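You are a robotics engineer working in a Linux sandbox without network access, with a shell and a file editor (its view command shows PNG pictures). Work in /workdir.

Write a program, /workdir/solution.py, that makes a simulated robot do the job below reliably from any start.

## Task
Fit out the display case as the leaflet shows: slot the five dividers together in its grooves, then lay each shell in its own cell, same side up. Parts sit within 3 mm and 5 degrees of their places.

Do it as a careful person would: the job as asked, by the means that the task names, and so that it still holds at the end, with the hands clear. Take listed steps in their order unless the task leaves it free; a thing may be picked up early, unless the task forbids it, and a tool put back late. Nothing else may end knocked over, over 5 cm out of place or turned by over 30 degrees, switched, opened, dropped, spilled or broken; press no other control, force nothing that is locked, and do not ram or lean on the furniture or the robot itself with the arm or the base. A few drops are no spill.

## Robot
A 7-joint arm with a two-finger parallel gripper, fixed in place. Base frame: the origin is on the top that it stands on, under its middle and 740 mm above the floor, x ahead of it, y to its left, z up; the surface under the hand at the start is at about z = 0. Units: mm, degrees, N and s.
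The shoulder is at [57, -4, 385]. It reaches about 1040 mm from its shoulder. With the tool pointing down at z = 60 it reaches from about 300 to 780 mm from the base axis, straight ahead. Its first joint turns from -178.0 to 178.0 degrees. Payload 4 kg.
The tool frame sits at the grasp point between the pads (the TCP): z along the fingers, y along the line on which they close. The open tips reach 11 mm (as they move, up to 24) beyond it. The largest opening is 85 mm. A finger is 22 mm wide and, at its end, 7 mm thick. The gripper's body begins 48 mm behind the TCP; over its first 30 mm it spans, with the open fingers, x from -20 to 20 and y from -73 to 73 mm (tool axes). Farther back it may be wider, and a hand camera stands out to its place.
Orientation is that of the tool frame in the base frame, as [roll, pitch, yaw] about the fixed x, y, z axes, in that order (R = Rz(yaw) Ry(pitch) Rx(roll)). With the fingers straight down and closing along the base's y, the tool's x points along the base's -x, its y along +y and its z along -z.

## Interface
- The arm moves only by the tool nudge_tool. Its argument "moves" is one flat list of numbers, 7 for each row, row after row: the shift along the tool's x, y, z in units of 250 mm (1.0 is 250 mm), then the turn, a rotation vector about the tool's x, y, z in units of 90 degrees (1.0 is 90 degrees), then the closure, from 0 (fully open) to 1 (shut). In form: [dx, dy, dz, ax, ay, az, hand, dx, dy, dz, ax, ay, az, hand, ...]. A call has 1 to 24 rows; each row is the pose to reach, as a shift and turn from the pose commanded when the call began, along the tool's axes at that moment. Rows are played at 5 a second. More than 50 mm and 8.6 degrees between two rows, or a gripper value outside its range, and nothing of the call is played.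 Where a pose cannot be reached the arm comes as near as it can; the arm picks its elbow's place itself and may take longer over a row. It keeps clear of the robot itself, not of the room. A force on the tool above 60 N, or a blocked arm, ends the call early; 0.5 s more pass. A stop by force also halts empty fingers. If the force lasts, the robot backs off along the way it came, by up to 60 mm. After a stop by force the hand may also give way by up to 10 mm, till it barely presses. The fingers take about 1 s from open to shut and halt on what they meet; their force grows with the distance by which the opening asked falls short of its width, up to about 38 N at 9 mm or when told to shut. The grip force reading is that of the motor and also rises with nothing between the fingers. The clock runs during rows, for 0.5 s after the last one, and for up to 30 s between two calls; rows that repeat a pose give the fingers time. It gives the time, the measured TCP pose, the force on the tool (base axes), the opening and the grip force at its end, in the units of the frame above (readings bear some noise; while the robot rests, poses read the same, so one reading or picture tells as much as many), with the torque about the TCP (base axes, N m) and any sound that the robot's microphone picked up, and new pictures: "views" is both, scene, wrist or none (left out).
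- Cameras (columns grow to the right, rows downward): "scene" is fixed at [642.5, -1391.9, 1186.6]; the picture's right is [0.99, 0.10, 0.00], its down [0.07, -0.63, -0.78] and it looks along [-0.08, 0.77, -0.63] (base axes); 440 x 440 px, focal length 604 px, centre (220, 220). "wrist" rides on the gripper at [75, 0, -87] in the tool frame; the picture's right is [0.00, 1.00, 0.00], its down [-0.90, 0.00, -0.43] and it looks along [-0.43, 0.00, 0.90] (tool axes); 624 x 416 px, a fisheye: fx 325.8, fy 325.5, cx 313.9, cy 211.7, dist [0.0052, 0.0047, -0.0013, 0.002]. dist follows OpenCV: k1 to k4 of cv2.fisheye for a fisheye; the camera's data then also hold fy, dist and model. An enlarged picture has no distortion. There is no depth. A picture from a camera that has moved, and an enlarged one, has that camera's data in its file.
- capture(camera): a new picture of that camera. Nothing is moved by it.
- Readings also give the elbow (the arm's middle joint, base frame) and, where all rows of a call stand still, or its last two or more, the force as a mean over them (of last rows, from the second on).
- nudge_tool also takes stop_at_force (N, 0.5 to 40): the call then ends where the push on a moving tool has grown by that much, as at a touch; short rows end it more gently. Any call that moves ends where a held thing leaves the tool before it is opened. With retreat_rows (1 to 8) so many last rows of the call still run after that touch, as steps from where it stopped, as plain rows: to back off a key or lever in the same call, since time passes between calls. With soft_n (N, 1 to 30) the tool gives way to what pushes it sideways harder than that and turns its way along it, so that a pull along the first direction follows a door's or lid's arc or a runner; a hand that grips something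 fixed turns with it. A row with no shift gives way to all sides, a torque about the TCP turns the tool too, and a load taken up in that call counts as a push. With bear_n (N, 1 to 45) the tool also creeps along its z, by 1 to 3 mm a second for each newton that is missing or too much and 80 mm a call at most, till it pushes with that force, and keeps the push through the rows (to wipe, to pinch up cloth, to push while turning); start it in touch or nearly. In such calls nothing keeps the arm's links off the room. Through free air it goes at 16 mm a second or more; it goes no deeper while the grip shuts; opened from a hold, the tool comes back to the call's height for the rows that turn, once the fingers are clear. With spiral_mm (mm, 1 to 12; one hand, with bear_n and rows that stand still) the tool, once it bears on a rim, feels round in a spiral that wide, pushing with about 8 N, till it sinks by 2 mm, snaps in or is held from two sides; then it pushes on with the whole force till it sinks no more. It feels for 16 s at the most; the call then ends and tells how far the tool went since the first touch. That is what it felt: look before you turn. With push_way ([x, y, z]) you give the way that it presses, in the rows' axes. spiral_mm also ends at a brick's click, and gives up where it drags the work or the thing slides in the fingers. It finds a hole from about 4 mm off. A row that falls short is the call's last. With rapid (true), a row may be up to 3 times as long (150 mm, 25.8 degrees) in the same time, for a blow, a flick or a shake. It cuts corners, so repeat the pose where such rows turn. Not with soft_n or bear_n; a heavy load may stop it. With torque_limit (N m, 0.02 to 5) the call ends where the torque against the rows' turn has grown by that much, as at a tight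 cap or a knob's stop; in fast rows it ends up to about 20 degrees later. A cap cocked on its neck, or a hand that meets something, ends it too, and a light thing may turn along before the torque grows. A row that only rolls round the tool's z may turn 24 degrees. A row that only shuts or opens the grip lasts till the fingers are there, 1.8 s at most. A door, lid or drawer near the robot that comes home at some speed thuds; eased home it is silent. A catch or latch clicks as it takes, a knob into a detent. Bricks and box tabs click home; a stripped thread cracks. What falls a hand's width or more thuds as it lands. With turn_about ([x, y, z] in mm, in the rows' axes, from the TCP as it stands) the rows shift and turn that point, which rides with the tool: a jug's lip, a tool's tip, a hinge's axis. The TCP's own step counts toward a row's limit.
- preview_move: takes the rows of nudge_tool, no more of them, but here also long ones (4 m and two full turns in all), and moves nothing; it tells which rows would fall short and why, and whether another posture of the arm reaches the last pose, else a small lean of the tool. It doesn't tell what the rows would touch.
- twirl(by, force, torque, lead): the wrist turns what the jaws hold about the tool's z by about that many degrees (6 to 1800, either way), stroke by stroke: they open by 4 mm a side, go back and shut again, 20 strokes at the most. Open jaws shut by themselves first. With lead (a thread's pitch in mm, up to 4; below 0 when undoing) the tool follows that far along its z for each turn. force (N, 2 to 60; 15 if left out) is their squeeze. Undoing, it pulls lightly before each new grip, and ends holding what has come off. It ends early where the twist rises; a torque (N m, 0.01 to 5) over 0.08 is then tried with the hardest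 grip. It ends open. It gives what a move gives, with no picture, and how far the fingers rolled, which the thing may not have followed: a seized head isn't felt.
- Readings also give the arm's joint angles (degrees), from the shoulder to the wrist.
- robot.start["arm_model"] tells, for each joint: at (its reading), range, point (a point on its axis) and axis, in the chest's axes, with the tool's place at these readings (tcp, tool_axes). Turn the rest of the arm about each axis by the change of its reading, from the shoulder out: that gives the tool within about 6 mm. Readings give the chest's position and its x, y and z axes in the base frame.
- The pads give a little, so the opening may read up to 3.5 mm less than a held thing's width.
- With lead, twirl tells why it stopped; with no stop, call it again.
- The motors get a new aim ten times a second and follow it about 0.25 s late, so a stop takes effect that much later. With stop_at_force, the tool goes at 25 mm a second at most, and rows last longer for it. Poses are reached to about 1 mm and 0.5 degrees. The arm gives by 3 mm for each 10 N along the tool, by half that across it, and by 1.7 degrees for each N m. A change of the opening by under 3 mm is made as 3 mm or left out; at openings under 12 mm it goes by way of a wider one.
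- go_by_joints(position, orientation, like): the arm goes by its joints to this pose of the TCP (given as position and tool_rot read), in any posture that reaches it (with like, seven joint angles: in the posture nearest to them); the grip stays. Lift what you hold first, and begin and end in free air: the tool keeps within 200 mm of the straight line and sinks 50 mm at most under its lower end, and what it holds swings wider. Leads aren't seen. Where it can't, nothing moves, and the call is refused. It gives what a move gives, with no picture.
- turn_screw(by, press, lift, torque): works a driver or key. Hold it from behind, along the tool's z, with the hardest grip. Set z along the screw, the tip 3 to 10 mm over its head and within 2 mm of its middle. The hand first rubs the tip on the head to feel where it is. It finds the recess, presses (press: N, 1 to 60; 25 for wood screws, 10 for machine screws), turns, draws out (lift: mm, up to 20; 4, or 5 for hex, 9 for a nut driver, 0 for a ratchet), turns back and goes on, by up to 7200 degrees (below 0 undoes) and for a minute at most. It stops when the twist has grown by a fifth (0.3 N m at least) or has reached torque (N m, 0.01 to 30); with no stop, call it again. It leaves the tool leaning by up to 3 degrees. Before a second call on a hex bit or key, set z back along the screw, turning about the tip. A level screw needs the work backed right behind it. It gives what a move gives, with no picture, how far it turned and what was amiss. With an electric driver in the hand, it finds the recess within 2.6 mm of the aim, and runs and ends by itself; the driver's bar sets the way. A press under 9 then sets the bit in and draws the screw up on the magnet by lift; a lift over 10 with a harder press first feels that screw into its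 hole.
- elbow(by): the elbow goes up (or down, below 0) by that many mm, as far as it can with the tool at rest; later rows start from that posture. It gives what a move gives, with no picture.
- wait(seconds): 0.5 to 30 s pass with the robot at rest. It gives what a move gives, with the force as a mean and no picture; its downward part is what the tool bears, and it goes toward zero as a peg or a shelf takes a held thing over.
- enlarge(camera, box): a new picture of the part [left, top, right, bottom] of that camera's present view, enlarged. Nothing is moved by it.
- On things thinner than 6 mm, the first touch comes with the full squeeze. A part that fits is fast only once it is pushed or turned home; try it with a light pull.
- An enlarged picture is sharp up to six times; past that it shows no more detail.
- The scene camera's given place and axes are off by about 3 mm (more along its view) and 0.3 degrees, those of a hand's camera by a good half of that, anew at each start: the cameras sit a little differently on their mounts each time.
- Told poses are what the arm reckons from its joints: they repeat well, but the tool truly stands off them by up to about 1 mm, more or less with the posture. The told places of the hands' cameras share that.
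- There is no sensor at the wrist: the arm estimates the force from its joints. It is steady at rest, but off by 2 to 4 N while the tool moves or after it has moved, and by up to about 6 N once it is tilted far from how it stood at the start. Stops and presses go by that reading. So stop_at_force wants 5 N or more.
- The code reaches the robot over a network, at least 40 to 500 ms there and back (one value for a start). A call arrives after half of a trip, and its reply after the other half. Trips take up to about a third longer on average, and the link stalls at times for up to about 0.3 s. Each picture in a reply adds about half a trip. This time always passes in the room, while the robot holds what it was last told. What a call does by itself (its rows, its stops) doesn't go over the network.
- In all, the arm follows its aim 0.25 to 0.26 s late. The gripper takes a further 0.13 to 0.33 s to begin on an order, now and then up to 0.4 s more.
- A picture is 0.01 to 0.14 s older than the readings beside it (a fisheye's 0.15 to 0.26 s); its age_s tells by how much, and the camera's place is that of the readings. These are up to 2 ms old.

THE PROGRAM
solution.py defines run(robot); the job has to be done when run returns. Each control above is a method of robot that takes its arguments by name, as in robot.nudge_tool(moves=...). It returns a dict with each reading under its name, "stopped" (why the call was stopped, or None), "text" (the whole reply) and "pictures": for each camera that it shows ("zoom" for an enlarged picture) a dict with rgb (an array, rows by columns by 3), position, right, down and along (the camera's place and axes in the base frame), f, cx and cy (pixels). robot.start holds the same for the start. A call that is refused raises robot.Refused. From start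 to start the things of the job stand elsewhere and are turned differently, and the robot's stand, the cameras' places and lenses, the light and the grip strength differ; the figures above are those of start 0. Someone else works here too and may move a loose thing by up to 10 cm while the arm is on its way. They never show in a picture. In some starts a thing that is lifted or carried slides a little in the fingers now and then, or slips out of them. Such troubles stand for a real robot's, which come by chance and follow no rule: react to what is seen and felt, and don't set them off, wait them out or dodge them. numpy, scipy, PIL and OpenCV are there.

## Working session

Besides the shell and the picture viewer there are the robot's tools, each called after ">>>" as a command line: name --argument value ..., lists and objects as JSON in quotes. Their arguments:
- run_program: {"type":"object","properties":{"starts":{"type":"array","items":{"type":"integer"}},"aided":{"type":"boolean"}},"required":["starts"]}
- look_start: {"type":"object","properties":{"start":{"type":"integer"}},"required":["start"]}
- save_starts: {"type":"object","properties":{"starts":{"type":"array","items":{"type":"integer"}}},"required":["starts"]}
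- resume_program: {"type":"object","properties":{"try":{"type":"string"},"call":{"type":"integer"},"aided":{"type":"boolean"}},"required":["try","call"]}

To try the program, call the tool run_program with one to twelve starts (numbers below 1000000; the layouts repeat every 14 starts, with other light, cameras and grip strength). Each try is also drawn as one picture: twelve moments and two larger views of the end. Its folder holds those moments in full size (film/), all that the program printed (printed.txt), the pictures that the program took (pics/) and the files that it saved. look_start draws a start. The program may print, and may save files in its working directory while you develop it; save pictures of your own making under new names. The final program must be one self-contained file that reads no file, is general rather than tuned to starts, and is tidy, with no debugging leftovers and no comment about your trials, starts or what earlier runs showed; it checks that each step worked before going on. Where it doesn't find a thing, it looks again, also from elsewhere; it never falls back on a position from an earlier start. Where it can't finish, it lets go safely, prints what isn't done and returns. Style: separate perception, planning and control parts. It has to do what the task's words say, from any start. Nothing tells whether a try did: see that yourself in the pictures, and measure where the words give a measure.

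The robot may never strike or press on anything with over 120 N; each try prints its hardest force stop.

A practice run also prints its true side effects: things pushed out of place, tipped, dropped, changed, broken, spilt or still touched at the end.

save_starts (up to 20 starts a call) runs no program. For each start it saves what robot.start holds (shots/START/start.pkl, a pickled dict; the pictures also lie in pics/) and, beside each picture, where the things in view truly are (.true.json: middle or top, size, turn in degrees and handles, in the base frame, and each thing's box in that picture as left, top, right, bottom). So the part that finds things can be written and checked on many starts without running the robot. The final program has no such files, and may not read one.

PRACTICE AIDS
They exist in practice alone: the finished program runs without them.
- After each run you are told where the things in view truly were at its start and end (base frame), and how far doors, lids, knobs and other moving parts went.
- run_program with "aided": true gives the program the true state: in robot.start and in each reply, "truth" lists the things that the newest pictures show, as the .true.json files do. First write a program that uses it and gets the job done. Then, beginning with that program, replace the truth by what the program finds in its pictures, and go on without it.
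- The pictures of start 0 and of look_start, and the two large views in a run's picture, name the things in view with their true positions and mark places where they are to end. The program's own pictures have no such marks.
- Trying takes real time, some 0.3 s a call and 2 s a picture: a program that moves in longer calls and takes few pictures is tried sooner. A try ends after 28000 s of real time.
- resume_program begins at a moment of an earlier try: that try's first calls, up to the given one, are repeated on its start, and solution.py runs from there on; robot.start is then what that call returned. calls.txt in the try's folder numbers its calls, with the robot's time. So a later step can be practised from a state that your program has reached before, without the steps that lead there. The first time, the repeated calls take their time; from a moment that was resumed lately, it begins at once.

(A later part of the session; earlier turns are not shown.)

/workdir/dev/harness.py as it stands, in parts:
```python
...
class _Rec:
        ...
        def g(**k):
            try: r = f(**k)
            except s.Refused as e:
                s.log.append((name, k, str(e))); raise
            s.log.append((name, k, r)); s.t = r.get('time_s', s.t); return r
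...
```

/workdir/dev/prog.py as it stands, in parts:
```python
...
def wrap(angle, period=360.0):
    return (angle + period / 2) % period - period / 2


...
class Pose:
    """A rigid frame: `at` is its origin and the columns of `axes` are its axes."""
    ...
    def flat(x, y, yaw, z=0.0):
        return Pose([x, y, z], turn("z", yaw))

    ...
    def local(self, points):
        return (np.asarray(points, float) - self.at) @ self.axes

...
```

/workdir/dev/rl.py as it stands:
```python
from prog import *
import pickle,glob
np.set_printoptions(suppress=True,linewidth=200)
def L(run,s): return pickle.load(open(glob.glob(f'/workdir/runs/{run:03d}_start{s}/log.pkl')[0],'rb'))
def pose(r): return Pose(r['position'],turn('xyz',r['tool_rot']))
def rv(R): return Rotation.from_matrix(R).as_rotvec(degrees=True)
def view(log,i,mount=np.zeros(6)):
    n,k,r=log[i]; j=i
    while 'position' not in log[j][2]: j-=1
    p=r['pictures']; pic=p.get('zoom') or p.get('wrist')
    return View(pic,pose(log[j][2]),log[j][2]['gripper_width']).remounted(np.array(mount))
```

View /workdir/pics/m.png

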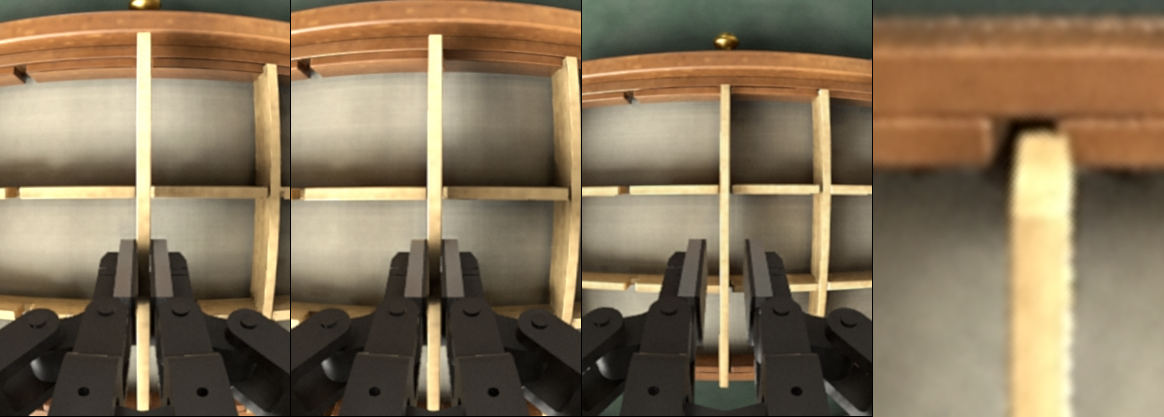

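```bash
cd /workdir/dev; cat > t_ent.py <<'E'
from fits import *
import glob,sys
rows=[]
for d in sorted(sum([glob.glob(f'/workdir/runs/{int(r):03d}_*') for r in sys.argv[1:]],[])):
    run,s=int(d.split('/')[-1][:3]),int(d.split('start')[1]); log=L(run,s)
    for l in open(d+'/out.txt'):
        m=re.match(r'\[(\d+) \d+s\] +(.*)',l)
        if not m: continue
        i,t=int(m[1]),m[2]
        if t.startswith('DIVIDER'): nm=t.split()[1]; g=eval(re.search(r'\(.*?\)',t)[0])
        if t.startswith('error'): ie=i; err=t.split()[1:]
        if t.startswith('entered'):
            a,b=(pose(log[j-1][2]) for j in (ie,i)); F=Pose.flat(0,0,a.heading); dd=F.local(b.at-a.at); e=float(re.search(r'\[ *(\S+)',t)[1])
            want=(3+17.7 if 'long' in nm+('long' if g[0]<-20 else '') else 25)-13
            rows.append((s,nm,g[1],*dd[:2],dd[2]+want,np.radians(wrap(b.heading-a.heading))*93,e,log[i-1][2]['wrist_force'][2]-log[ie-1][2]['wrist_force'][2]))
for nm in ('back','front','left','middle','right'):
    for lean in sorted({r[2] for r in rows if r[1]==nm}):
        R=np.array([r[3:] for r in rows if r[1]==nm and r[2]==lean]); print(nm,lean,len(R),'mean',R.mean(0).round(2),'sd',R.std(0).round(2))
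print('along across height ends entered force')
for r in rows:
    if abs(r[3])>.75 or abs(r[4])>.75 or r[5]>.7 or abs(r[7])>.6 or r[8]>2.5: print(r[:3],np.round(r[3:],2))
E
python3 t_ent.py 24 27
```

```text
back 15.0 19 mean [ 0.02 -0.02  0.18 -0.   -0.02  0.31] sd [0.24 0.25 0.26 0.   0.29 1.22]
front 15.0 16 mean [ 0.09  0.09  0.22 -0.01 -0.01  0.07] sd [0.22 0.15 0.24 0.04 0.33 1.14]
front 25.0 2 mean [ 0.2  -0.01  0.2   0.   -0.24  0.4 ] sd [0.08 0.29 0.3  0.   0.13 0.1 ]
left 12.0 18 mean [ 0.39 -0.05  0.84 -0.01 -0.13  2.99] sd [0.24 0.29 0.36 0.09 0.22 1.67]
middle 12.0 7 mean [ 0.34 -0.17  1.07 -0.02 -0.02  2.51] sd [0.29 0.2  0.49 0.1  0.23 1.48]
middle 20.0 11 mean [ 0.33 -0.14  1.05 -0.01 -0.17  2.73] sd [0.42 0.25 0.7  0.1  0.53 1.83]
right 12.0 14 mean [ 0.43 -0.21  1.09  0.    0.07  2.59] sd [0.26 0.2  0.75 0.09 0.15 1.42]
along across height ends entered force
(401, 'back', 15.0) [ 0.08 -0.21  0.4   0.   -0.7   1.5 ]
(401, 'left', 12.0) [ 0.16 -0.56  1.    0.03  0.33  3.9 ]
(401, 'middle', 20.0) [ 0.57 -0.12  0.8   0.06 -0.48  2.5 ]
(402, 'left', 12.0) [ 0.63 -0.11  1.   -0.   -0.13  3.6 ]
(402, 'middle', 20.0) [-0.07  0.08  1.6   0.    0.05  3.8 ]
(402, 'right', 12.0) [ 0.4  -0.31  1.9   0.   -0.1   3.4 ]
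(403, 'middle', 20.0) [ 0.56 -0.03  0.7   0.   -0.16  3.2 ]
(403, 'right', 12.0) [ 0.49 -0.1   0.8  -0.2   0.07  3.9 ]
(404, 'front', 15.0) [ 0.15  0.28  0.3   0.   -0.61 -1.3 ]
(404, 'left', 12.0) [ 0.43  0.41  1.4   0.   -0.51  4.2 ]
(404, 'middle', 12.0) [ 0.34 -0.36  0.8   0.   -0.18  0.8 ]
(405, 'left', 12.0) [ 0.62 -0.48  1.   -0.16 -0.03  3.1 ]
(405, 'middle', 12.0) [0.7  0.03 1.9  0.16 0.08 2.8 ]
(405, 'right', 12.0) [ 0.2   0.01  0.4   0.16 -0.03  3.1 ]
(406, 'left', 12.0) [ 0.92 -0.2   0.3   0.    0.02  0.5 ]
(406, 'middle', 20.0) [ 0.29 -0.42  1.2   0.   -0.06  5.9 ]
(407, 'left', 12.0) [ 0.63 -0.12  1.   -0.   -0.08  1.7 ]
(407, 'middle', 12.0) [ 0.19 -0.23  1.1  -0.16  0.03  1.9 ]
(407, 'right', 12.0) [ 0.12 -0.29  0.8   0.    0.28 -1.3 ]
(408, 'right', 12.0) [ 0.31 -0.19  1.2   0.    0.25  2.  ]
(409, 'left', 12.0) [ 0.14 -0.28  0.8   0.    0.16  4.6 ]
(409, 'right', 12.0) [ 0.21 -0.49  0.8   0.    0.29  1.1 ]
(410, 'left', 12.0) [ 0.35  0.09  1.2  -0.16 -0.08  4.5 ]
(410, 'middle', 20.0) [-0.21 -0.08  1.2  -0.16  0.27  2.4 ]
(410, 'right', 12.0) [ 0.69  0.32  0.6   0.   -0.19  3.4 ]
(411, 'left', 12.0) [ 0.21  0.08  1.    0.   -0.33  2.5 ]
(411, 'middle', 20.0) [ 0.37 -0.34  0.9   0.   -0.08  2.6 ]
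(412, 'front', 15.0) [-0.09  0.11 -0.    0.    0.33  2.7 ]
(412, 'left', 12.0) [ 0.48 -0.16  0.8   0.   -0.2   6.7 ]
(412, 'middle', 12.0) [ 0.38 -0.15  1.3  -0.13  0.42  4.3 ]
(402, 'left', 12.0) [ 0.57  0.1   1.    0.   -0.01  1.7 ]
(402, 'right', 12.0) [ 0.48 -0.25  1.4   0.03  0.09  2.7 ]
(404, 'middle', 20.0) [ 0.42 -0.15  0.8   0.   -0.61  1.7 ]
(404, 'right', 12.0) [ 1.19 -0.52  3.    0.13  0.08  4.5 ]
(411, 'middle', 20.0) [-0.19 -0.51  2.3  -0.11  0.79  6.  ]
(411, 'right', 12.0) [ 0.37 -0.33  1.7  -0.2  -0.01  3.8 ]
(412, 'back', 15.0) [0.   0.   0.1  0.   0.22 3.  ]
(412, 'left', 12.0) [-0.09  0.11  1.3   0.    0.05  4.7 ]
(412, 'middle', 12.0) [ 0.72  0.11  1.3   0.   -0.29  5.  ]
(412, 'right', 12.0) [ 0.37 -0.25  0.2   0.03  0.02  3.4 ]
(413, 'left', 12.0) [0.2  0.3  0.9  0.   0.14 4.3 ]
(413, 'middle', 12.0) [-0.2  -0.5   0.9   0.    0.05  1.2 ]
(413, 'right', 12.0) [ 0.4 -0.3  1.7 -0.   0.3  2.6]
(414, 'left', 12.0) [ 0.14  0.14  1.1   0.   -0.37  2.3 ]
(414, 'middle', 20.0) [ 1.34  0.07  2.    0.22 -1.39  0.3 ]
```

```bash
cd /workdir; wc -l src/*; cat src/70_dividers.py
```

```text
  133 src/10_head.py
   91 src/11_blocks.py
  103 src/12_shells.py
   86 src/20_view.py
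   97 src/22_coarse.py
  166 src/24_edges.py
   42 src/26_divider.py
  102 src/27_stray.py
   85 src/28_shell.py
  211 src/40_plan.py
  182 src/50_arm.py
  162 src/60_bench.py
  318 src/70_dividers.py
  199 src/80_shells.py
   32 src/90_run.py
 2009 total


# ---------------------------------------------------------------------------------------------
# Control: dividers
# ---------------------------------------------------------------------------------------------

DIVIDER_OPENING = 17.0


class DividerFitter:
    """Brings one divider from the rack into its grooves.

    It is in the hand (`hold` is its frame there), astray (about `lost_at`), on the table (`stood`) or in the rack.
    """

    def __init__(self, bench, divider):
        self.bench, self.arm, self.divider = bench, bench.arm, divider
        self.hold = self.lost_at = self.stood = None

    def fit(self):
        for _ in range(16):
            try:
                if self._holding():
                    self._put_down()
                elif self.lost_at is not None:
                    self._find()
                elif self._take():
                    self._insert()
            except Failure as failure:
                print(f"{self.divider.name}: {failure}")
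            if self.divider in self.bench.seated:
                return True
        return False

    def _holding(self):
        if self.hold is not None and not self.arm.is_holding:
            self._lose((self.arm.pose * self.hold).at)
        return self.hold is not None

    def _lose(self, point):
        self.hold, self.lost_at = None, point
        self.bench.racked.discard(self.divider)

    def _grip(self, frame):
        self.arm.open_to(0.0)
        self.hold, self.lost_at = squared_in_jaws(self.arm.pose.inverse() * frame), None
        self.bench.racked.discard(self.divider)

    def _let_go(self, gap):
        """Opens the jaws and rises. Until it is seen or known to stand, the divider counts as astray."""
        self._lose((self.arm.pose * self.hold).at)
        self.arm.open_to(self.arm.opening + 2 * gap)
        self.arm.travel([self.arm.aim.raised(ABOVE_ALL)], 20.0)

    def _lift(self, way):
        self.arm.travel(way[2:3], 10.0)
        self.arm.travel(way[1::-1], 25.0)
        if not self._holding():
            raise Failure("the fingers missed it")

    def _seat(self):
        return self.bench.case * self.divider.seat

    def _place(self):
        return self.stood or self.bench.rack * self.divider.slot

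    def _way_down(self, frame, grip):
        return way_down(divider_grip(frame, *grip), frame, self.divider.length, DRAW if grip[0] >= 70.0 else 0.0)

    def _choose_grip(self):
        grips = FITTING_GRIPS[self.divider.length] + FETCHING_GRIPS
        for grip in sorted(grips, key=lambda each: not is_comfortable(divider_grip(self._place(), *each))):
            if self.arm.can_reach(self._way_down(self._place(), grip)):
                return grip
        raise Failure("it is out of reach")

    def _take(self):
        """Lifts the divider from where it stands; True if the grip will do for fitting it."""
        arm, bench, length = self.arm, self.bench, self.divider.length
        bench.go_to_hub(self._place().yaw)
        arm.open_to(DIVIDER_OPENING)
        grip = self._choose_grip()
        print('DIVIDER', self.divider.name, grip, sidestep(self._place(), length).round())  #D
        arm.travel(self._way_down(self._place(), grip)[:1])
        view = arm.look()
        if not (self.stood or bench.refit_rack(view)):
            bench.go_to_hub(bench.rack.yaw)
            bench.overview()
            raise Failure("the rack is not where it was")
        frame, support = fit_divider(view, self._place(), length, 2.0)
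        way = self._way_down(frame, grip)
        if support > 0.5:
            arm.travel(way[1:3])
            frame, support = fit_divider(arm.look(), frame, length, 1.5)
        print('   seen', (self._place().inverse() * frame).at.round(1), round(support, 2), arm.joints)  #D
        way = self._way_down(frame, grip)
        if support > 0.5 and arm.line(way[2]) and arm.lower_to(way[3], 2.0):
            self._grip(frame)
            self._lift(way)
            return grip in FITTING_GRIPS[length]
        self._lose(frame.at)
        if arm.aim.at[2] < way[1].at[2]:
            arm.travel(way[2::-1], 25.0)
        raise Failure("it doesn't stand where it did")

    def _find(self):
        """Looks for the divider and takes it, unless it has fallen into its own grooves or its own clips."""
        bench, length = self.bench, self.divider.length
        bench.go_to_hub(bench.case.yaw - 90.0)
        self.arm.open_to(FULL_OPENING)
        frame = bench.find_stray(self.divider, self.lost_at)
        print('STRAY', (frame * MIDDLE).at.round(1), round(frame.yaw, 1), frame.axes[2].round(2))  #D
        slot = bench.rack * self.divider.slot
        slot = slot * Pose([slot.local(frame.at)[0], 0.0, 0.0])
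        if is_in_grooves(frame, self._seat(), length, ABOVE_CROSSINGS + 1.0):
            bench.seated.add(self.divider)
        elif is_in_grooves(frame, slot, length, 5.0):
            self.stood, self.lost_at = slot, None
        else:
            self.lost_at = frame.at
            self._fetch_stray(frame)

    def _fetch_stray(self, frame):
        arm, bench, length = self.arm, self.bench, self.divider.length
        bench.go_to_hub(bench.case.yaw - 90.0)
        grips = list(islice(stray_grips(frame, length, bench.leaflet, bench.obstacles()), 120))
        for draw, (hand, opening) in product((0.0, DRAW), grips):
            way = way_down(hand, frame, length, draw)
            if arm.can_reach(way):
                break
        else:
            raise Failure("the fingers can't get at it")
        print('   stray grip', frame.local(hand.at).round(), round(opening, 1))  #D
        arm.open_to(opening)
        arm.travel(way[:3])
        if not arm.touch_down(hand, 8.0):
            arm.travel(way[2::-1], 25.0)
            raise Failure("the fingers met something on their way down")
        self._grip(frame)
        print('   stray gripped', arm.opening, arm.force, (arm.pose.at - hand.at).round(1))  #D
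        self._lift(way)

    def _put_down(self):
        """Puts the held divider where it can be taken with a better grip."""
        by_faces = abs(self.hold.axes[1, 1]) > 0.5
        if by_faces != (self.arm.opening < 2 * DIVIDER_THICKNESS):
            self._lay_flat()
        elif by_faces:
            self._stand_on_table()
        else:
            self._turn_upright()

    def _carry_to(self, hands):
        """Brings the hand to the easiest of these poses, and lowers the held divider till it rests."""
        arm = self.arm
        hand = min(hands, key=lambda each: (not is_comfortable(each), abs(wrap(each.heading - arm.aim.heading))))
        arm.rise_to(CLEAR_HEIGHT + 10.0)
        arm.raise_elbow()
        way = [hand.raised(CLEAR_HEIGHT + 10.0 - hand.at[2])]
        if arm.cramped or abs(wrap(hand.heading - arm.aim.heading)) > 40.0 or not arm.can_reach(way + [hand]):
            self.bench.go_to_hub(hand.heading, TURNING_HEIGHT)
            way.insert(0, hand.raised(TURNING_HEIGHT - hand.at[2]))
        arm.travel(way)
        if not self.bench.refit_case(arm.look(), 2.0):
            self.bench.overview()
            raise Failure("the case is not where it was")
        arm.travel([hand.raised(15.0)])
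        if not arm.touch_down(hand.raised(-6.0), 18.0, 0.0):
            raise Failure("it met something on its way down")
        print('   rested', (arm.pose.at - hand.at).round(1), arm.force)  #D

    def _stand_on_table(self):
        place = self.bench.case * REGRIP_PLACE
        self._carry_to(level_hands(place, self.hold))
        self._let_go(6.0)
        self.stood, self.lost_at = place, None

    def _lay_flat(self):
        """For a divider that has rolled in the jaws: let go slanting, it comes to lie flat however it is held."""
        places = [rolled(self.bench.case * REGRIP_PLACE, roll) for roll in (35.0, 125.0)]
        self._carry_to([hand for place in places for hand in level_hands(place, self.hold)])
        self._let_go(15.0)

    def _turn_upright(self):
        """Lays the flat divider on the front panel and takes it again from the front, by its faces."""
        arm, bench, length = self.arm, self.bench, self.divider.length
        for end, heading in product((1, -1), (0.0, 180.0)):
            frame = on_panel(bench.case, length, end)
            hand, slanted = side_grip(frame, length, heading)
            way = [Pose.hand(hand.at + 100.0 * UP, hand.heading), hand * Pose([0.0, 0.0, -50.0])]
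            if arm.can_reach(way + [hand]):
                break
        else:
            raise Failure("the front panel is out of reach")
        print('   panel', end, heading)  #D
        self._carry_to(level_hands(frame, self.hold))
        self._let_go(5.0)
        arm.open_to(32.0)
        arm.travel(way)
        if not arm.feel_to(hand):
            arm.travel(way[::-1])
            raise Failure("the fingers met something at the front panel")
        self._grip(slanted)
        print('   side gripped', arm.opening, arm.force, arm.joints)  #D
        arm.travel([hand.raised(30.0)], 10.0)
        arm.travel(way[:1])

    def _measure(self, doubt):
        """Measures the case and the held divider in one picture; False if the case has been moved."""
        view, length = self.arm.look(), self.divider.length
        if not self.bench.refit_case(view, doubt, held=True):
            return False
        frame, support = fit_divider(view, self.arm.pose * self.hold, length, 0.5, ANY_CHANGE_OF_TONE)
        offset = end_offset(view, frame, length, 20.0)
        print('   held', ((self.arm.pose * self.hold).inverse() * frame).at.round(2), round(support, 2), offset)  #D
        if support < 0.6 or (offset is None and doubt < 1.0):
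            raise Failure("it has shifted in the fingers")
        self.hold = self.arm.pose.inverse() * frame * Pose([offset or 0.0, 0.0, 0.0])
        return True

    def _hand_above_seat(self, height):
        return self._seat().raised(height) * self.hold.inverse()

    def _insert(self):
        arm, bench = self.arm, self.bench
        level = Pose.flat(*bench.case.at[:2], self._place().yaw, DIVIDER_TOP + ABOVE_ALL) * self.hold.inverse()
        arm.travel([level, self._hand_above_seat(ABOVE_ALL)])
        for _ in range(3):
            if self._measure(2.0) and self._line_up():
                break
            bench.overview()
            arm.travel([self._hand_above_seat(ABOVE_ALL)])
        else:
            raise Failure("the case keeps moving")
        hand = arm.aim.raised(-self.divider.hover)
        if not (self._enter_grooves(hand) and self._press_home(hand)):
            arm.line(hand.raised(self.divider.hover + 10.0), 8.0)
            raise Failure("it didn't go into its grooves")
        self._let_go(5.0)
        frame, support = fit_divider(arm.look(), self._seat(), self.divider.length, 1.0)
        print('   seated', round(support, 2), misalignment(frame, self._seat(), self.divider.length).round(2))  #D
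        if support < 0.5 or not is_in_grooves(frame, self._seat(), self.divider.length, ABOVE_CROSSINGS):
            raise Failure("it hasn't stayed in its grooves")
        bench.seated.add(self.divider)

    def _enter_grooves(self, hand):
        """Lowers it to just above the crossings. An end that stays on a wall tips it in the fingers."""
        before = self.hold
        if not self.arm.lower_to(hand.raised(ABOVE_CROSSINGS), 2.0, stride=4.0):
            return False
        self.arm.follow([self.arm.aim])
        seen = self._measure(0.8)
        print('   entered', (before.inverse() * self.hold).at.round(2), self.arm.force)  #D
        return seen and abs((before.inverse() * self.hold).at[0]) < 1.0

    def _press_home(self, hand):
        """False if a long divider stays proud. The crossings hold a short one by friction: it must not be lifted again."""
        arm, is_short = self.arm, self.divider.length == SHORT
        force = 20.0 if is_short else 10.0
        overshoot = 2.0 + 0.3 * force
        arm.lower_to(hand.raised(-overshoot), overshoot + 1.5, force, 4.0)
        height = self._seat().local((arm.pose * self.hold).at)[2]
        print('   DOWN', round(height, 1), misalignment(arm.pose * self.hold, self._seat(), self.divider.length).round(2), arm.force, arm.joints)  #D
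        return is_short or height < 2.0

    def _line_up(self):
        """Brings the divider just above its grooves and in line with them; False if the case has been moved."""
        arm, hover = self.arm, self.divider.hover
        arm.travel([self._hand_above_seat(hover + 15.0)])
        if not arm.lower_to(self._hand_above_seat(hover), 1.0):
            raise Failure("it met something above the case")
        for _ in range(6):
            self._settle()
            if not self._measure(0.8):
                return False
            along, across, ends = misalignment(arm.pose * self.hold, self._seat(), self.divider.length)
            print('   error', round(along, 2), round(across, 2), round(ends, 2))  #D
            if along < 0.45 and across + ends < 0.4:
                break
        return True

    def _settle(self):
        """The joints come to rest a little off their aim, so step away and back until they rest well."""
        arm, seat = self.arm, self._seat()
        wanted = goal = self._hand_above_seat(self.divider.hover)
        for step in range(10):
            along, across, ends = misalignment(arm.pose * self.hold, seat, self.divider.length)
            if along < 0.35 and across + ends < 0.3:
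                return
            if step > 0:
                goal = goal.shifted(0.3 * (wanted.at - arm.pose.at) * [1, 1, 0])
            if step > 0 and ends > 0.2:
                goal = goal.swung(0.3 * wrap(wanted.heading - arm.pose.heading), goal.at)
            size = (1.4 + 0.15 * step) * (-1) ** step
            away = goal.swung(size, goal.at) if ends > 0.2 else goal.shifted(seat.axes @ [size, 0.8 * size, 0.0])
            if not arm.follow([away, goal, goal]):
                raise Failure("the arm stopped above the case")


def press_crossings(bench):
    """Presses on every crossing with shut fingertips; False if one stays proud."""
    arm, flush = bench.arm, True
    bench.go_to_hub(bench.case.yaw - 90.0)
    if not bench.refit_case(arm.look(), 2.0):
        bench.overview()
    arm.open_to(0.0)
    for crossing in CROSSINGS:
        hand = fingertips_at(bench.case.world(crossing), bench.case.yaw - 90.0, 0.0, 0.0)
        arm.travel([hand.raised(ABOVE_CROSSINGS + 2.0)])
        for force in (15.0, 40.0):
            arm.feel_to(hand.raised(-2.0 - 0.3 * force), force, 3.0)
            print('   pressed', (arm.pose.at - hand.at).round(1), arm.force)  #D
            if arm.pose.at[2] < hand.at[2] + 1.5:
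                break
        else:
            flush = False
        arm.travel([hand.raised(ABOVE_CROSSINGS + 2.0)])
    return flush
```

```bash
cd /workdir; cat src/10_head.py src/11_blocks.py src/40_plan.py
```

```text
"""Fits out the shell display case: two long dividers, three short ones, then twelve shells.

Units are mm, degrees and N. A hand's "heading" is the compass direction of its -x axis (the
hand camera rides on the opposite side); "lean" tips the wrist toward the heading.
"""
import copy
from dataclasses import dataclass
from functools import cached_property
from itertools import islice, product

import cv2
import numpy as np
from scipy.ndimage import gaussian_filter1d
from scipy.optimize import differential_evolution
from scipy.spatial import cKDTree
from scipy.spatial.transform import Rotation

# ---------------------------------------------------------------------------------------------
# The parts and the leaflet's plan
# ---------------------------------------------------------------------------------------------

FLOOR = 8.0  # inside the case, the rack and the tray

# Case frame: origin in the middle of the inside, u along the long walls, v away from the knob.
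CASE_INSIDE = (119.9, 89.3)
CASE_OUTSIDE = (131.4, 100.9)
CASE_RIM = 25.7
FRONT_PANEL = (135.5, -112.4, 39.2)  # half its length, v of its face, its top
CELL_PITCH = 61.0

DIVIDER_THICKNESS = 5.0
DIVIDER_HEIGHT = 22.0
LONG, SHORT = 247.0, 186.0
DIVIDER_TOP = FLOOR + DIVIDER_HEIGHT

# The rack and the tray are shallow boards with a rim; the rack holds each divider in two clips.
RACK_SIZE = (270.5, 219.5)
RACK_SLOTS = ((-80.0, SHORT), (-40.0, LONG), (0.0, SHORT), (40.0, LONG), (80.0, SHORT))
CLIP_SIZE, CLIP_PLACE = (30.0, 5.0, 8.0), (75.0, 5.4)
TRAY_SIZE = (207.0, 268.0)
RIM_WIDTH, RIM_TOP = 4.0, 12.0
LEAFLET_LEAN = 28.0

# The hand, in tool axes.
CAMERA_OFFSET = np.array([75.0, 0.0, -87.0])
CAMERA_PITCH = 25.5
FULL_OPENING = 85.2
PAD_WIDTH = 22.0
# A finger's pad, its backing and its knuckle: distance from the tip, half width and thickness.
FINGER_PARTS = ((-1.0, PAD_WIDTH / 2, 7.5), (6.5, 7.0, 13.3), (38.0, 14.0, 30.0))

PLATE_CORNER, PLATE_TOP = np.array([120.0, 220.0]), 97.0  # the robot's mounting plate, which may overhang the rack


# ---------------------------------------------------------------------------------------------
# Geometry
# ---------------------------------------------------------------------------------------------

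UP = np.array([0.0, 0.0, 1.0])


def wrap(angle, period=360.0):
    return (angle + period / 2) % period - period / 2


def turn(axis, angle):
    return Rotation.from_euler(axis, angle, degrees=True).as_matrix()


def direction(angle):
    return np.array([np.cos(np.radians(angle)), np.sin(np.radians(angle)), 0.0])


def bearing(vector):
    return float(np.degrees(np.arctan2(vector[1], vector[0])))


def segment(start, end):
    """Points from `start` to `end`, about a millimetre apart."""
    return np.linspace(start, end, int(np.linalg.norm(np.subtract(end, start))) + 2)


def tip_depth(opening):
    """How far the fingertips reach beyond the TCP at this opening."""
    return np.sqrt(57.13 ** 2 - (opening / 2 - 4.93) ** 2) - 32.04


class Pose:
    """A rigid frame: `at` is its origin and the columns of `axes` are its axes."""

    def __init__(self, at, axes=np.eye(3)):
        self.at = np.array(at, float)
        self.axes = np.array(axes, float)

    @staticmethod
    def flat(x, y, yaw, z=0.0):
        return Pose([x, y, z], turn("z", yaw))

    @staticmethod
    def hand(at, heading, lean=0.0):
        return Pose(at, turn("z", heading) @ turn("y", lean) @ np.diag([-1.0, 1.0, -1.0]))

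    @property
    def yaw(self):
        return bearing(self.axes[:, 0])

    @property
    def heading(self):
        return bearing(self.axes[:, 1]) - 90.0

    def __mul__(self, other):
        return Pose(self.world(other.at), self.axes @ other.axes)

    def inverse(self):
        return Pose(-self.at @ self.axes, self.axes.T)

    def world(self, points):
        return np.asarray(points, float) @ self.axes.T + self.at

    def local(self, points):
        return (np.asarray(points, float) - self.at) @ self.axes

    def shifted(self, shift):
        return Pose(self.at + shift, self.axes)

    def raised(self, height):
        return self.shifted(height * UP)

    def swung(self, angle, pivot):
        """This frame turned about the vertical through `pivot`."""
        spin = turn("z", angle)
        return Pose(spin @ (self.at - pivot) + pivot, spin @ self.axes)

# ---------------------------------------------------------------------------------------------
# The dividers, and the things on the table as blocks
# ---------------------------------------------------------------------------------------------

@dataclass(frozen=True)
class Block:
    """A box whose frame lies in the middle of its top, with x along it. `pale` blocks are of the dividers' wood."""
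    frame: Pose
    size: tuple
    pale: bool = True

    @property
    def corners(self):
        return self.frame.world(np.array(list(product((-0.5, 0.5), (-0.5, 0.5), (-1.0, 0.0)))) * self.size)

    @property
    def top(self):
        """Points along both edges and the middle of the top."""
        lines = [segment(*np.array([[-0.5, y, 0.0], [0.5, y, 0.0]]) * self.size) for y in (-0.5, 0.0, 0.5)]
        return self.frame.world(np.vstack(lines))


@dataclass(frozen=True)
class Divider:
    """A divider's slot in the rack and its seat in the case. Its own frame is that of its block."""
    name: str
    length: float
    slot: Pose
    seat: Pose

    def block(self, frame):
        return Block(frame, (self.length, DIVIDER_THICKNESS, DIVIDER_HEIGHT))

    @property
    def notches(self):
        """Middles of the notches: a long divider has them in its upper half, a short one in its lower."""
        steps, depth = ((-1.0, 0.0, 1.0), 0.25) if self.length == LONG else ((-0.5, 0.5), 0.75)
        return np.array([[step * CELL_PITCH, 0.0, -depth * DIVIDER_HEIGHT] for step in steps])

    @property
    def hover(self):
        """Height above the seat at which it just clears the walls, and the long dividers if it is short."""
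        return (CASE_RIM if self.length == LONG else DIVIDER_TOP) - FLOOR + 3.0


MIDDLE = Pose([0.0, 0.0, -DIVIDER_HEIGHT / 2])
END_FOR_END = Pose.flat(0.0, 0.0, 180.0)


def rolled(frame, angle):
    """A divider's frame after it has rolled about its centre line."""
    return frame * MIDDLE * Pose(np.zeros(3), turn("x", angle)) * MIDDLE.inverse()


def is_upright(frame):
    return abs(frame.axes[2, 1]) < np.sqrt(0.5)


def standing(u, v, yaw=0.0):
    return Pose.flat(u, v, yaw, DIVIDER_TOP)


DIVIDERS = (
    Divider("back long divider", LONG, standing(0.0, 40.0), standing(0.0, CELL_PITCH / 2)),
    Divider("front long divider", LONG, standing(0.0, -40.0), standing(0.0, -CELL_PITCH / 2)),
    Divider("left short divider", SHORT, standing(0.0, 80.0), standing(-CELL_PITCH, 0.0, 90.0)),
    Divider("middle short divider", SHORT, standing(0.0, 0.0), standing(0.0, 0.0, 90.0)),
    Divider("right short divider", SHORT, standing(0.0, -80.0), standing(CELL_PITCH, 0.0, 90.0)))


def walls(frame, outside, width, top, pale):
    """Four blocks that bound a rectangle with the half sizes `outside`."""
    sides = ((0.0, *outside), (180.0, *outside), (90.0, *outside[::-1]), (-90.0, *outside[::-1]))
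    return [Block(frame * Pose.flat(0.0, 0.0, yaw) * Pose([0.0, out - width / 2, top]), (2 * half, width, top), pale)
            for yaw, half, out in sides]


def fixed_blocks(case, rack, tray):
    """The case with its panel and knob, the rack's clips and the two rims."""
    half, face, top = FRONT_PANEL
    back = -CASE_OUTSIDE[1]
    blocks = walls(case, CASE_OUTSIDE, CASE_OUTSIDE[0] - CASE_INSIDE[0], CASE_RIM, False)
    blocks += [Block(case * Pose([0.0, (face + back) / 2, top]), (2 * half, back - face, top), False),
               Block(case * Pose.flat(0.0, face - 11.0, 90.0, 28.0), (22.0, 14.0, 14.0))]
    blocks += [Block(rack * Pose([i * CLIP_PLACE[0], slot + j * CLIP_PLACE[1], FLOOR + CLIP_SIZE[2]]), CLIP_SIZE)
               for (slot, _), i, j in product(RACK_SLOTS, (-1, 1), (-1, 1))]
    for frame, size in ((rack, RACK_SIZE), (tray, TRAY_SIZE)):
        blocks += walls(frame, np.divide(size, 2), RIM_WIDTH, RIM_TOP, True)
    return blocks




# ---------------------------------------------------------------------------------------------
# Planning: the hand
# ---------------------------------------------------------------------------------------------

FIRST_JOINT_AXIS = np.array([60.0, 0.0, 0.0])
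SHOULDER = np.array([60.0, 0.0, 385.0])
WRIST = np.array([0.0, 0.0, -309.5])  # in tool axes
EASY_STRETCH = (275.0, 712.0)  # from the shoulder to the wrist
EASY_RADIUS = 500.0

# Balls that enclose the hand and the wrist, in tool axes: x, y, z and radius.
HAND_BALLS = np.array([[*CAMERA_OFFSET, 40.0], [0.0, 50.0, -60.0, 30.0], [0.0, -50.0, -60.0, 30.0],
                       [0.0, 0.0, -150.0, 55.0], [0.0, 0.0, -300.0, 70.0]])


def camera_over(point, height, heading, lean=CAMERA_PITCH):
    hand = Pose.hand([0.0, 0.0, 0.0], heading, lean)
    return hand.shifted(np.array([point[0], point[1], height]) - hand.world(CAMERA_OFFSET))


def fingertips_at(point, heading, lean, opening):
    """The hand with the lowest corners of its fingertips at the height of `point`, about that point."""
    middle = point + PAD_WIDTH / 2 * abs(np.sin(np.radians(lean))) * UP
    return Pose.hand(middle, heading, lean) * Pose([0.0, 0.0, -tip_depth(opening)])


def viewpoints(point, height, case, lean):
    """Hand poses with the camera above `point` and the hand away from the leaflet, easy ones first.

    Later ones look from further out or further in, for a point that is too near or too far.
    """
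    radial = (point - FIRST_JOINT_AXIS) * [1, 1, 0]
    toward_easy = np.sign(EASY_RADIUS - np.linalg.norm(radial)) * direction(bearing(radial))
    for shift in (0.0, 50.0, 100.0, 160.0):
        hands = [camera_over(point + shift * toward_easy, height, case.yaw + heading, lean)
                 for heading in (-90, -50, -130, -10, -170)]
        yield from sorted(hands, key=lambda hand: abs(np.hypot(*(hand.at - FIRST_JOINT_AXIS)[:2]) - EASY_RADIUS))


def last_joint(hand):
    """Roughly the angle of the wrist's last joint."""
    return wrap(180.0 - bearing(hand.at - FIRST_JOINT_AXIS) + hand.heading)


def is_comfortable(hand):
    """True while the elbow is neither stretched nor folded, so that the hand follows its aim."""
    return EASY_STRETCH[0] < np.linalg.norm(hand.world(WRIST) - SHOULDER) < EASY_STRETCH[1]


def clear_of_leaflet(hand, leaflet):
    return np.all(leaflet.local(hand.world(HAND_BALLS[:, :3]))[:, 1] + HAND_BALLS[:, 3] < 0.0)


def finger_clearance(hand, opening, obstacles):
    """Least gap between the room that the fingers sweep as they shut and the obstacle points that they reach below."""
    x, y, z = hand.local(obstacles).T
    gaps = [np.maximum(np.abs(x) - half_width, np.abs(y) - opening / 2 - thickness)[tip_depth(opening) - z > start]
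            for start, half_width, thickness in FINGER_PARTS]
    return np.min(np.concatenate(gaps), initial=20.0)


def room_to_open(hand, width, obstacles):
    """An opening that shares the room about a thing between both sides of the fingers; None if there is too little."""
    for gap in (8.0, 5.0, 3.5, 2.5, 1.75, 1.0):
        if finger_clearance(hand, width + 2 * gap, obstacles) > 0.5 * (gap - 1.0):
            return width + 2 * gap
    return None


# ---------------------------------------------------------------------------------------------
# Planning: dividers
# ---------------------------------------------------------------------------------------------

# Heights of a divider's lower edge above the floor.
ABOVE_CROSSINGS, ABOVE_CLIPS, ABOVE_ALL = 13.0, 28.0, 80.0

CROSSINGS = tuple(np.array([u * CELL_PITCH, v * CELL_PITCH / 2, DIVIDER_TOP])
                  for u, v in ((-1, 1), (-1, -1), (0, -1), (0, 1), (1, 1), (1, -1)))

# On the table before the case a divider stands for a new grip.
REGRIP_PLACE = Pose([0.0, -185.0, DIVIDER_HEIGHT])

# Grips as (place along the divider, lean). With a fitting grip the camera sees the divider's end.
FITTING_GRIPS = {LONG: ((-35.0, 15.0), (-35.0, 20.0), (-25.0, 25.0)), SHORT: ((-5.0, 12.0), (-5.0, 20.0))}
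FETCHING_GRIPS = ((0.0, 20.0), (0.0, 30.0), (30.0, 25.0), (52.0, 20.0), (60.0, 25.0), (70.0, 30.0), (78.0, 30.0),
                  (78.0, 35.0), (78.0, 45.0), (84.0, 55.0))
DRAW = 20.0  # for a divider that is taken by its end, beside the mounting plate

# A flat divider is laid on the front panel with one end jutting out, and taken there by its faces.
OVERHANG, SIDE_GRIP_ELEVATION = 42.0, 28.0


def divider_grip(frame, place, lean):
    """Away from the middle the fingers stay above the rack's clips."""
    depth = 16.0 if abs(place) < 40.0 else 13.0
    return fingertips_at(frame.world([place, 0.0, -depth]), frame.yaw, lean, DIVIDER_THICKNESS)


def sidestep(frame, length):
    """The shortest level shift that takes a divider well out from under the robot's mounting plate."""
    points = frame.world(segment((-length / 2, 0.0, 0.0), (length / 2, 0.0, 0.0)))
    shifts = (size * direction(angle) for size in np.arange(0.0, 400.0, 5.0) for angle in (0.0, 45.0, 90.0))
    return next(shift for shift in shifts if np.all(np.any(np.abs(points + shift)[:, :2] > PLATE_CORNER + 35.0, axis=1)))


def way_down(hand, frame, length, draw):
    """Hand poses from high above a divider down to `hand`; backward, they lift it and `draw` it along a little."""
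    drawn = draw * direction(hand.heading)
    aside = hand.shifted(drawn + sidestep(frame.shifted(drawn), length))
    return [aside.raised(ABOVE_ALL), aside.raised(ABOVE_CLIPS + 6.0), hand.shifted(drawn).raised(ABOVE_CLIPS), hand]


def squared_in_jaws(hold):
    """A divider's frame in the hand once the jaws have pressed flat on its faces or on its edges."""
    middle = hold * MIDDLE
    along = middle.axes[:, 0] * [1, 0, 1]
    along /= np.linalg.norm(along)
    across = np.array([[0.0, 1.0, 0.0], np.cross(along, [0.0, 1.0, 0.0])])
    face = max([*across, *-across], key=lambda axis: axis @ middle.axes[:, 1])
    return Pose(middle.at * [1, 0, 1], np.column_stack([along, face, np.cross(along, face)])) * MIDDLE.inverse()


def stray_grips(frame, length, leaflet, obstacles):
    """Grips from above on a divider in any posture, as (hand, opening), the best first."""
    centre_line = Pose((frame * MIDDLE).at, turn("ZY", [frame.yaw, -np.degrees(np.arcsin(frame.axes[2, 0]))]))
    width, height = np.abs(centre_line.axes.T @ frame.axes)[1:, 1:] @ (DIVIDER_THICKNESS, DIVIDER_HEIGHT)
    depth = 3.0 if is_upright(frame) else height / 2 + 3.0
    beside = obstacles[np.abs(centre_line.local(obstacles)[:, 1]) > width / 2 - 3.0]
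    places = np.linspace(14.0 - length / 2, length / 2 - 14.0, 29)
    choices = sorted(product(places, (0.0, 15.0, 30.0, 45.0)), key=lambda each: abs(each[0]) + 2.0 * each[1])
    for least_gap, (place, lean) in product((5.0, 1.75), choices):
        grip = fingertips_at(np.array([place, 0.0, -depth]), 0.0, lean, width)
        for hand in sorted((centre_line * grip, centre_line * END_FOR_END * grip), key=lambda h: abs(last_joint(h))):
            if is_comfortable(hand) and clear_of_leaflet(hand, leaflet):
                opening = room_to_open(hand, width, beside)
                if opening and opening >= width + 2 * least_gap:
                    yield hand, opening


def on_panel(case, length, end):
    """A flat divider's frame on the front panel, with its top to the front and x toward the jutting `end` (1 or -1)."""
    half, face, top = FRONT_PANEL
    middle = [end * (half + OVERHANG - length / 2), (face - CASE_OUTSIDE[1]) / 2, top + DIVIDER_THICKNESS / 2]
    return case * Pose(middle, turn("x", 90.0) @ turn("z", 90.0 - 90.0 * end)) * MIDDLE.inverse()


def side_grip(frame, length, heading):
    """The hand that comes from the front, slanting, to take the jutting end of a divider on the panel.

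    Also gives the divider's frame once the jaws have rolled it to that slant.
    """
    slanted = rolled(frame, -SIDE_GRIP_ELEVATION * np.sign(frame.axes[2, 1])).raised(4.0)
    return slanted * fingertips_at(np.array([length / 2 - 16.0, 0.0, -19.0]), heading, 0.0, DIVIDER_THICKNESS), slanted


def level_hands(place, hold):
    """Hand poses that point down and put a held divider at `place`, one way round or the other."""
    hands = [side * hold.inverse() for side in (place, place * END_FOR_END)]
    return [hand for hand in hands if hand.axes[2, 2] < -0.65]


def misalignment(frame, seat, length):
    """A divider's error along its seat, across it, and by its turn at the ends."""
    error = seat.inverse() * frame
    return np.abs([error.at[0], error.at[1], np.radians(wrap(error.yaw, 180.0)) * length / 2])


def is_in_grooves(frame, seat, length, proud):
    """True if both ends of the divider are in the grooves or clips of `seat`, and no more than `proud` above it."""
    along, across, ends = misalignment(frame, seat, length)
    highest = seat.local(frame.world([[-length / 2, 0.0, 0.0], [length / 2, 0.0, 0.0]]))[:, 2].max()
    return is_upright(frame) and along < 8.0 and across + ends < 3.0 and highest < proud


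# ---------------------------------------------------------------------------------------------
# Planning: shells
# ---------------------------------------------------------------------------------------------

FINGERTIP_HEIGHT = FLOOR + 2.5
SHELL_LEANS = (0.0, 10.0, 18.0, 26.0)


@dataclass(frozen=True)
class ShellGrip:
    """The hand's pose in the shell's frame, and the shell's width between the jaws."""
    hand: Pose
    width: float


def shell_grip(shell, angle, heading, lean):
    """A grip that closes along `angle` in the shell's frame; `heading` is square to that."""
    points = shell.outline[0]
    closing, along = direction(angle), direction(angle + 90.0)
    extent = points @ closing
    middle = closing * (extent.max() + extent.min()) / 2 + along * np.mean(points @ along)
    width = np.ptp(extent)
    return ShellGrip(fingertips_at(middle + (FINGERTIP_HEIGHT - shell.level) * UP, heading, lean, width), width)


def shell_grips(shell, frame, goal, leaflet, obstacles):
    """Grips whose fingers fit both where the shell lies and where it is to go, the steadiest first."""
    for twist in sorted(np.arange(-84.0, 91.0, 6.0), key=abs):
        angle = shell.grip + twist
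        for lean in SHELL_LEANS:
            grips = [shell_grip(shell, angle, angle + side, signed) for side in (-90.0, 90.0) for signed in {lean, -lean}]
            for grip in sorted(grips, key=lambda g: max(abs(last_joint(end * g.hand)) for end in (frame, goal))):
                if all(is_comfortable(hand) and clear_of_leaflet(hand, leaflet) and room_to_open(hand, grip.width, obstacles)
                       for hand in (frame * grip.hand, goal * grip.hand)):
                    yield grip
```

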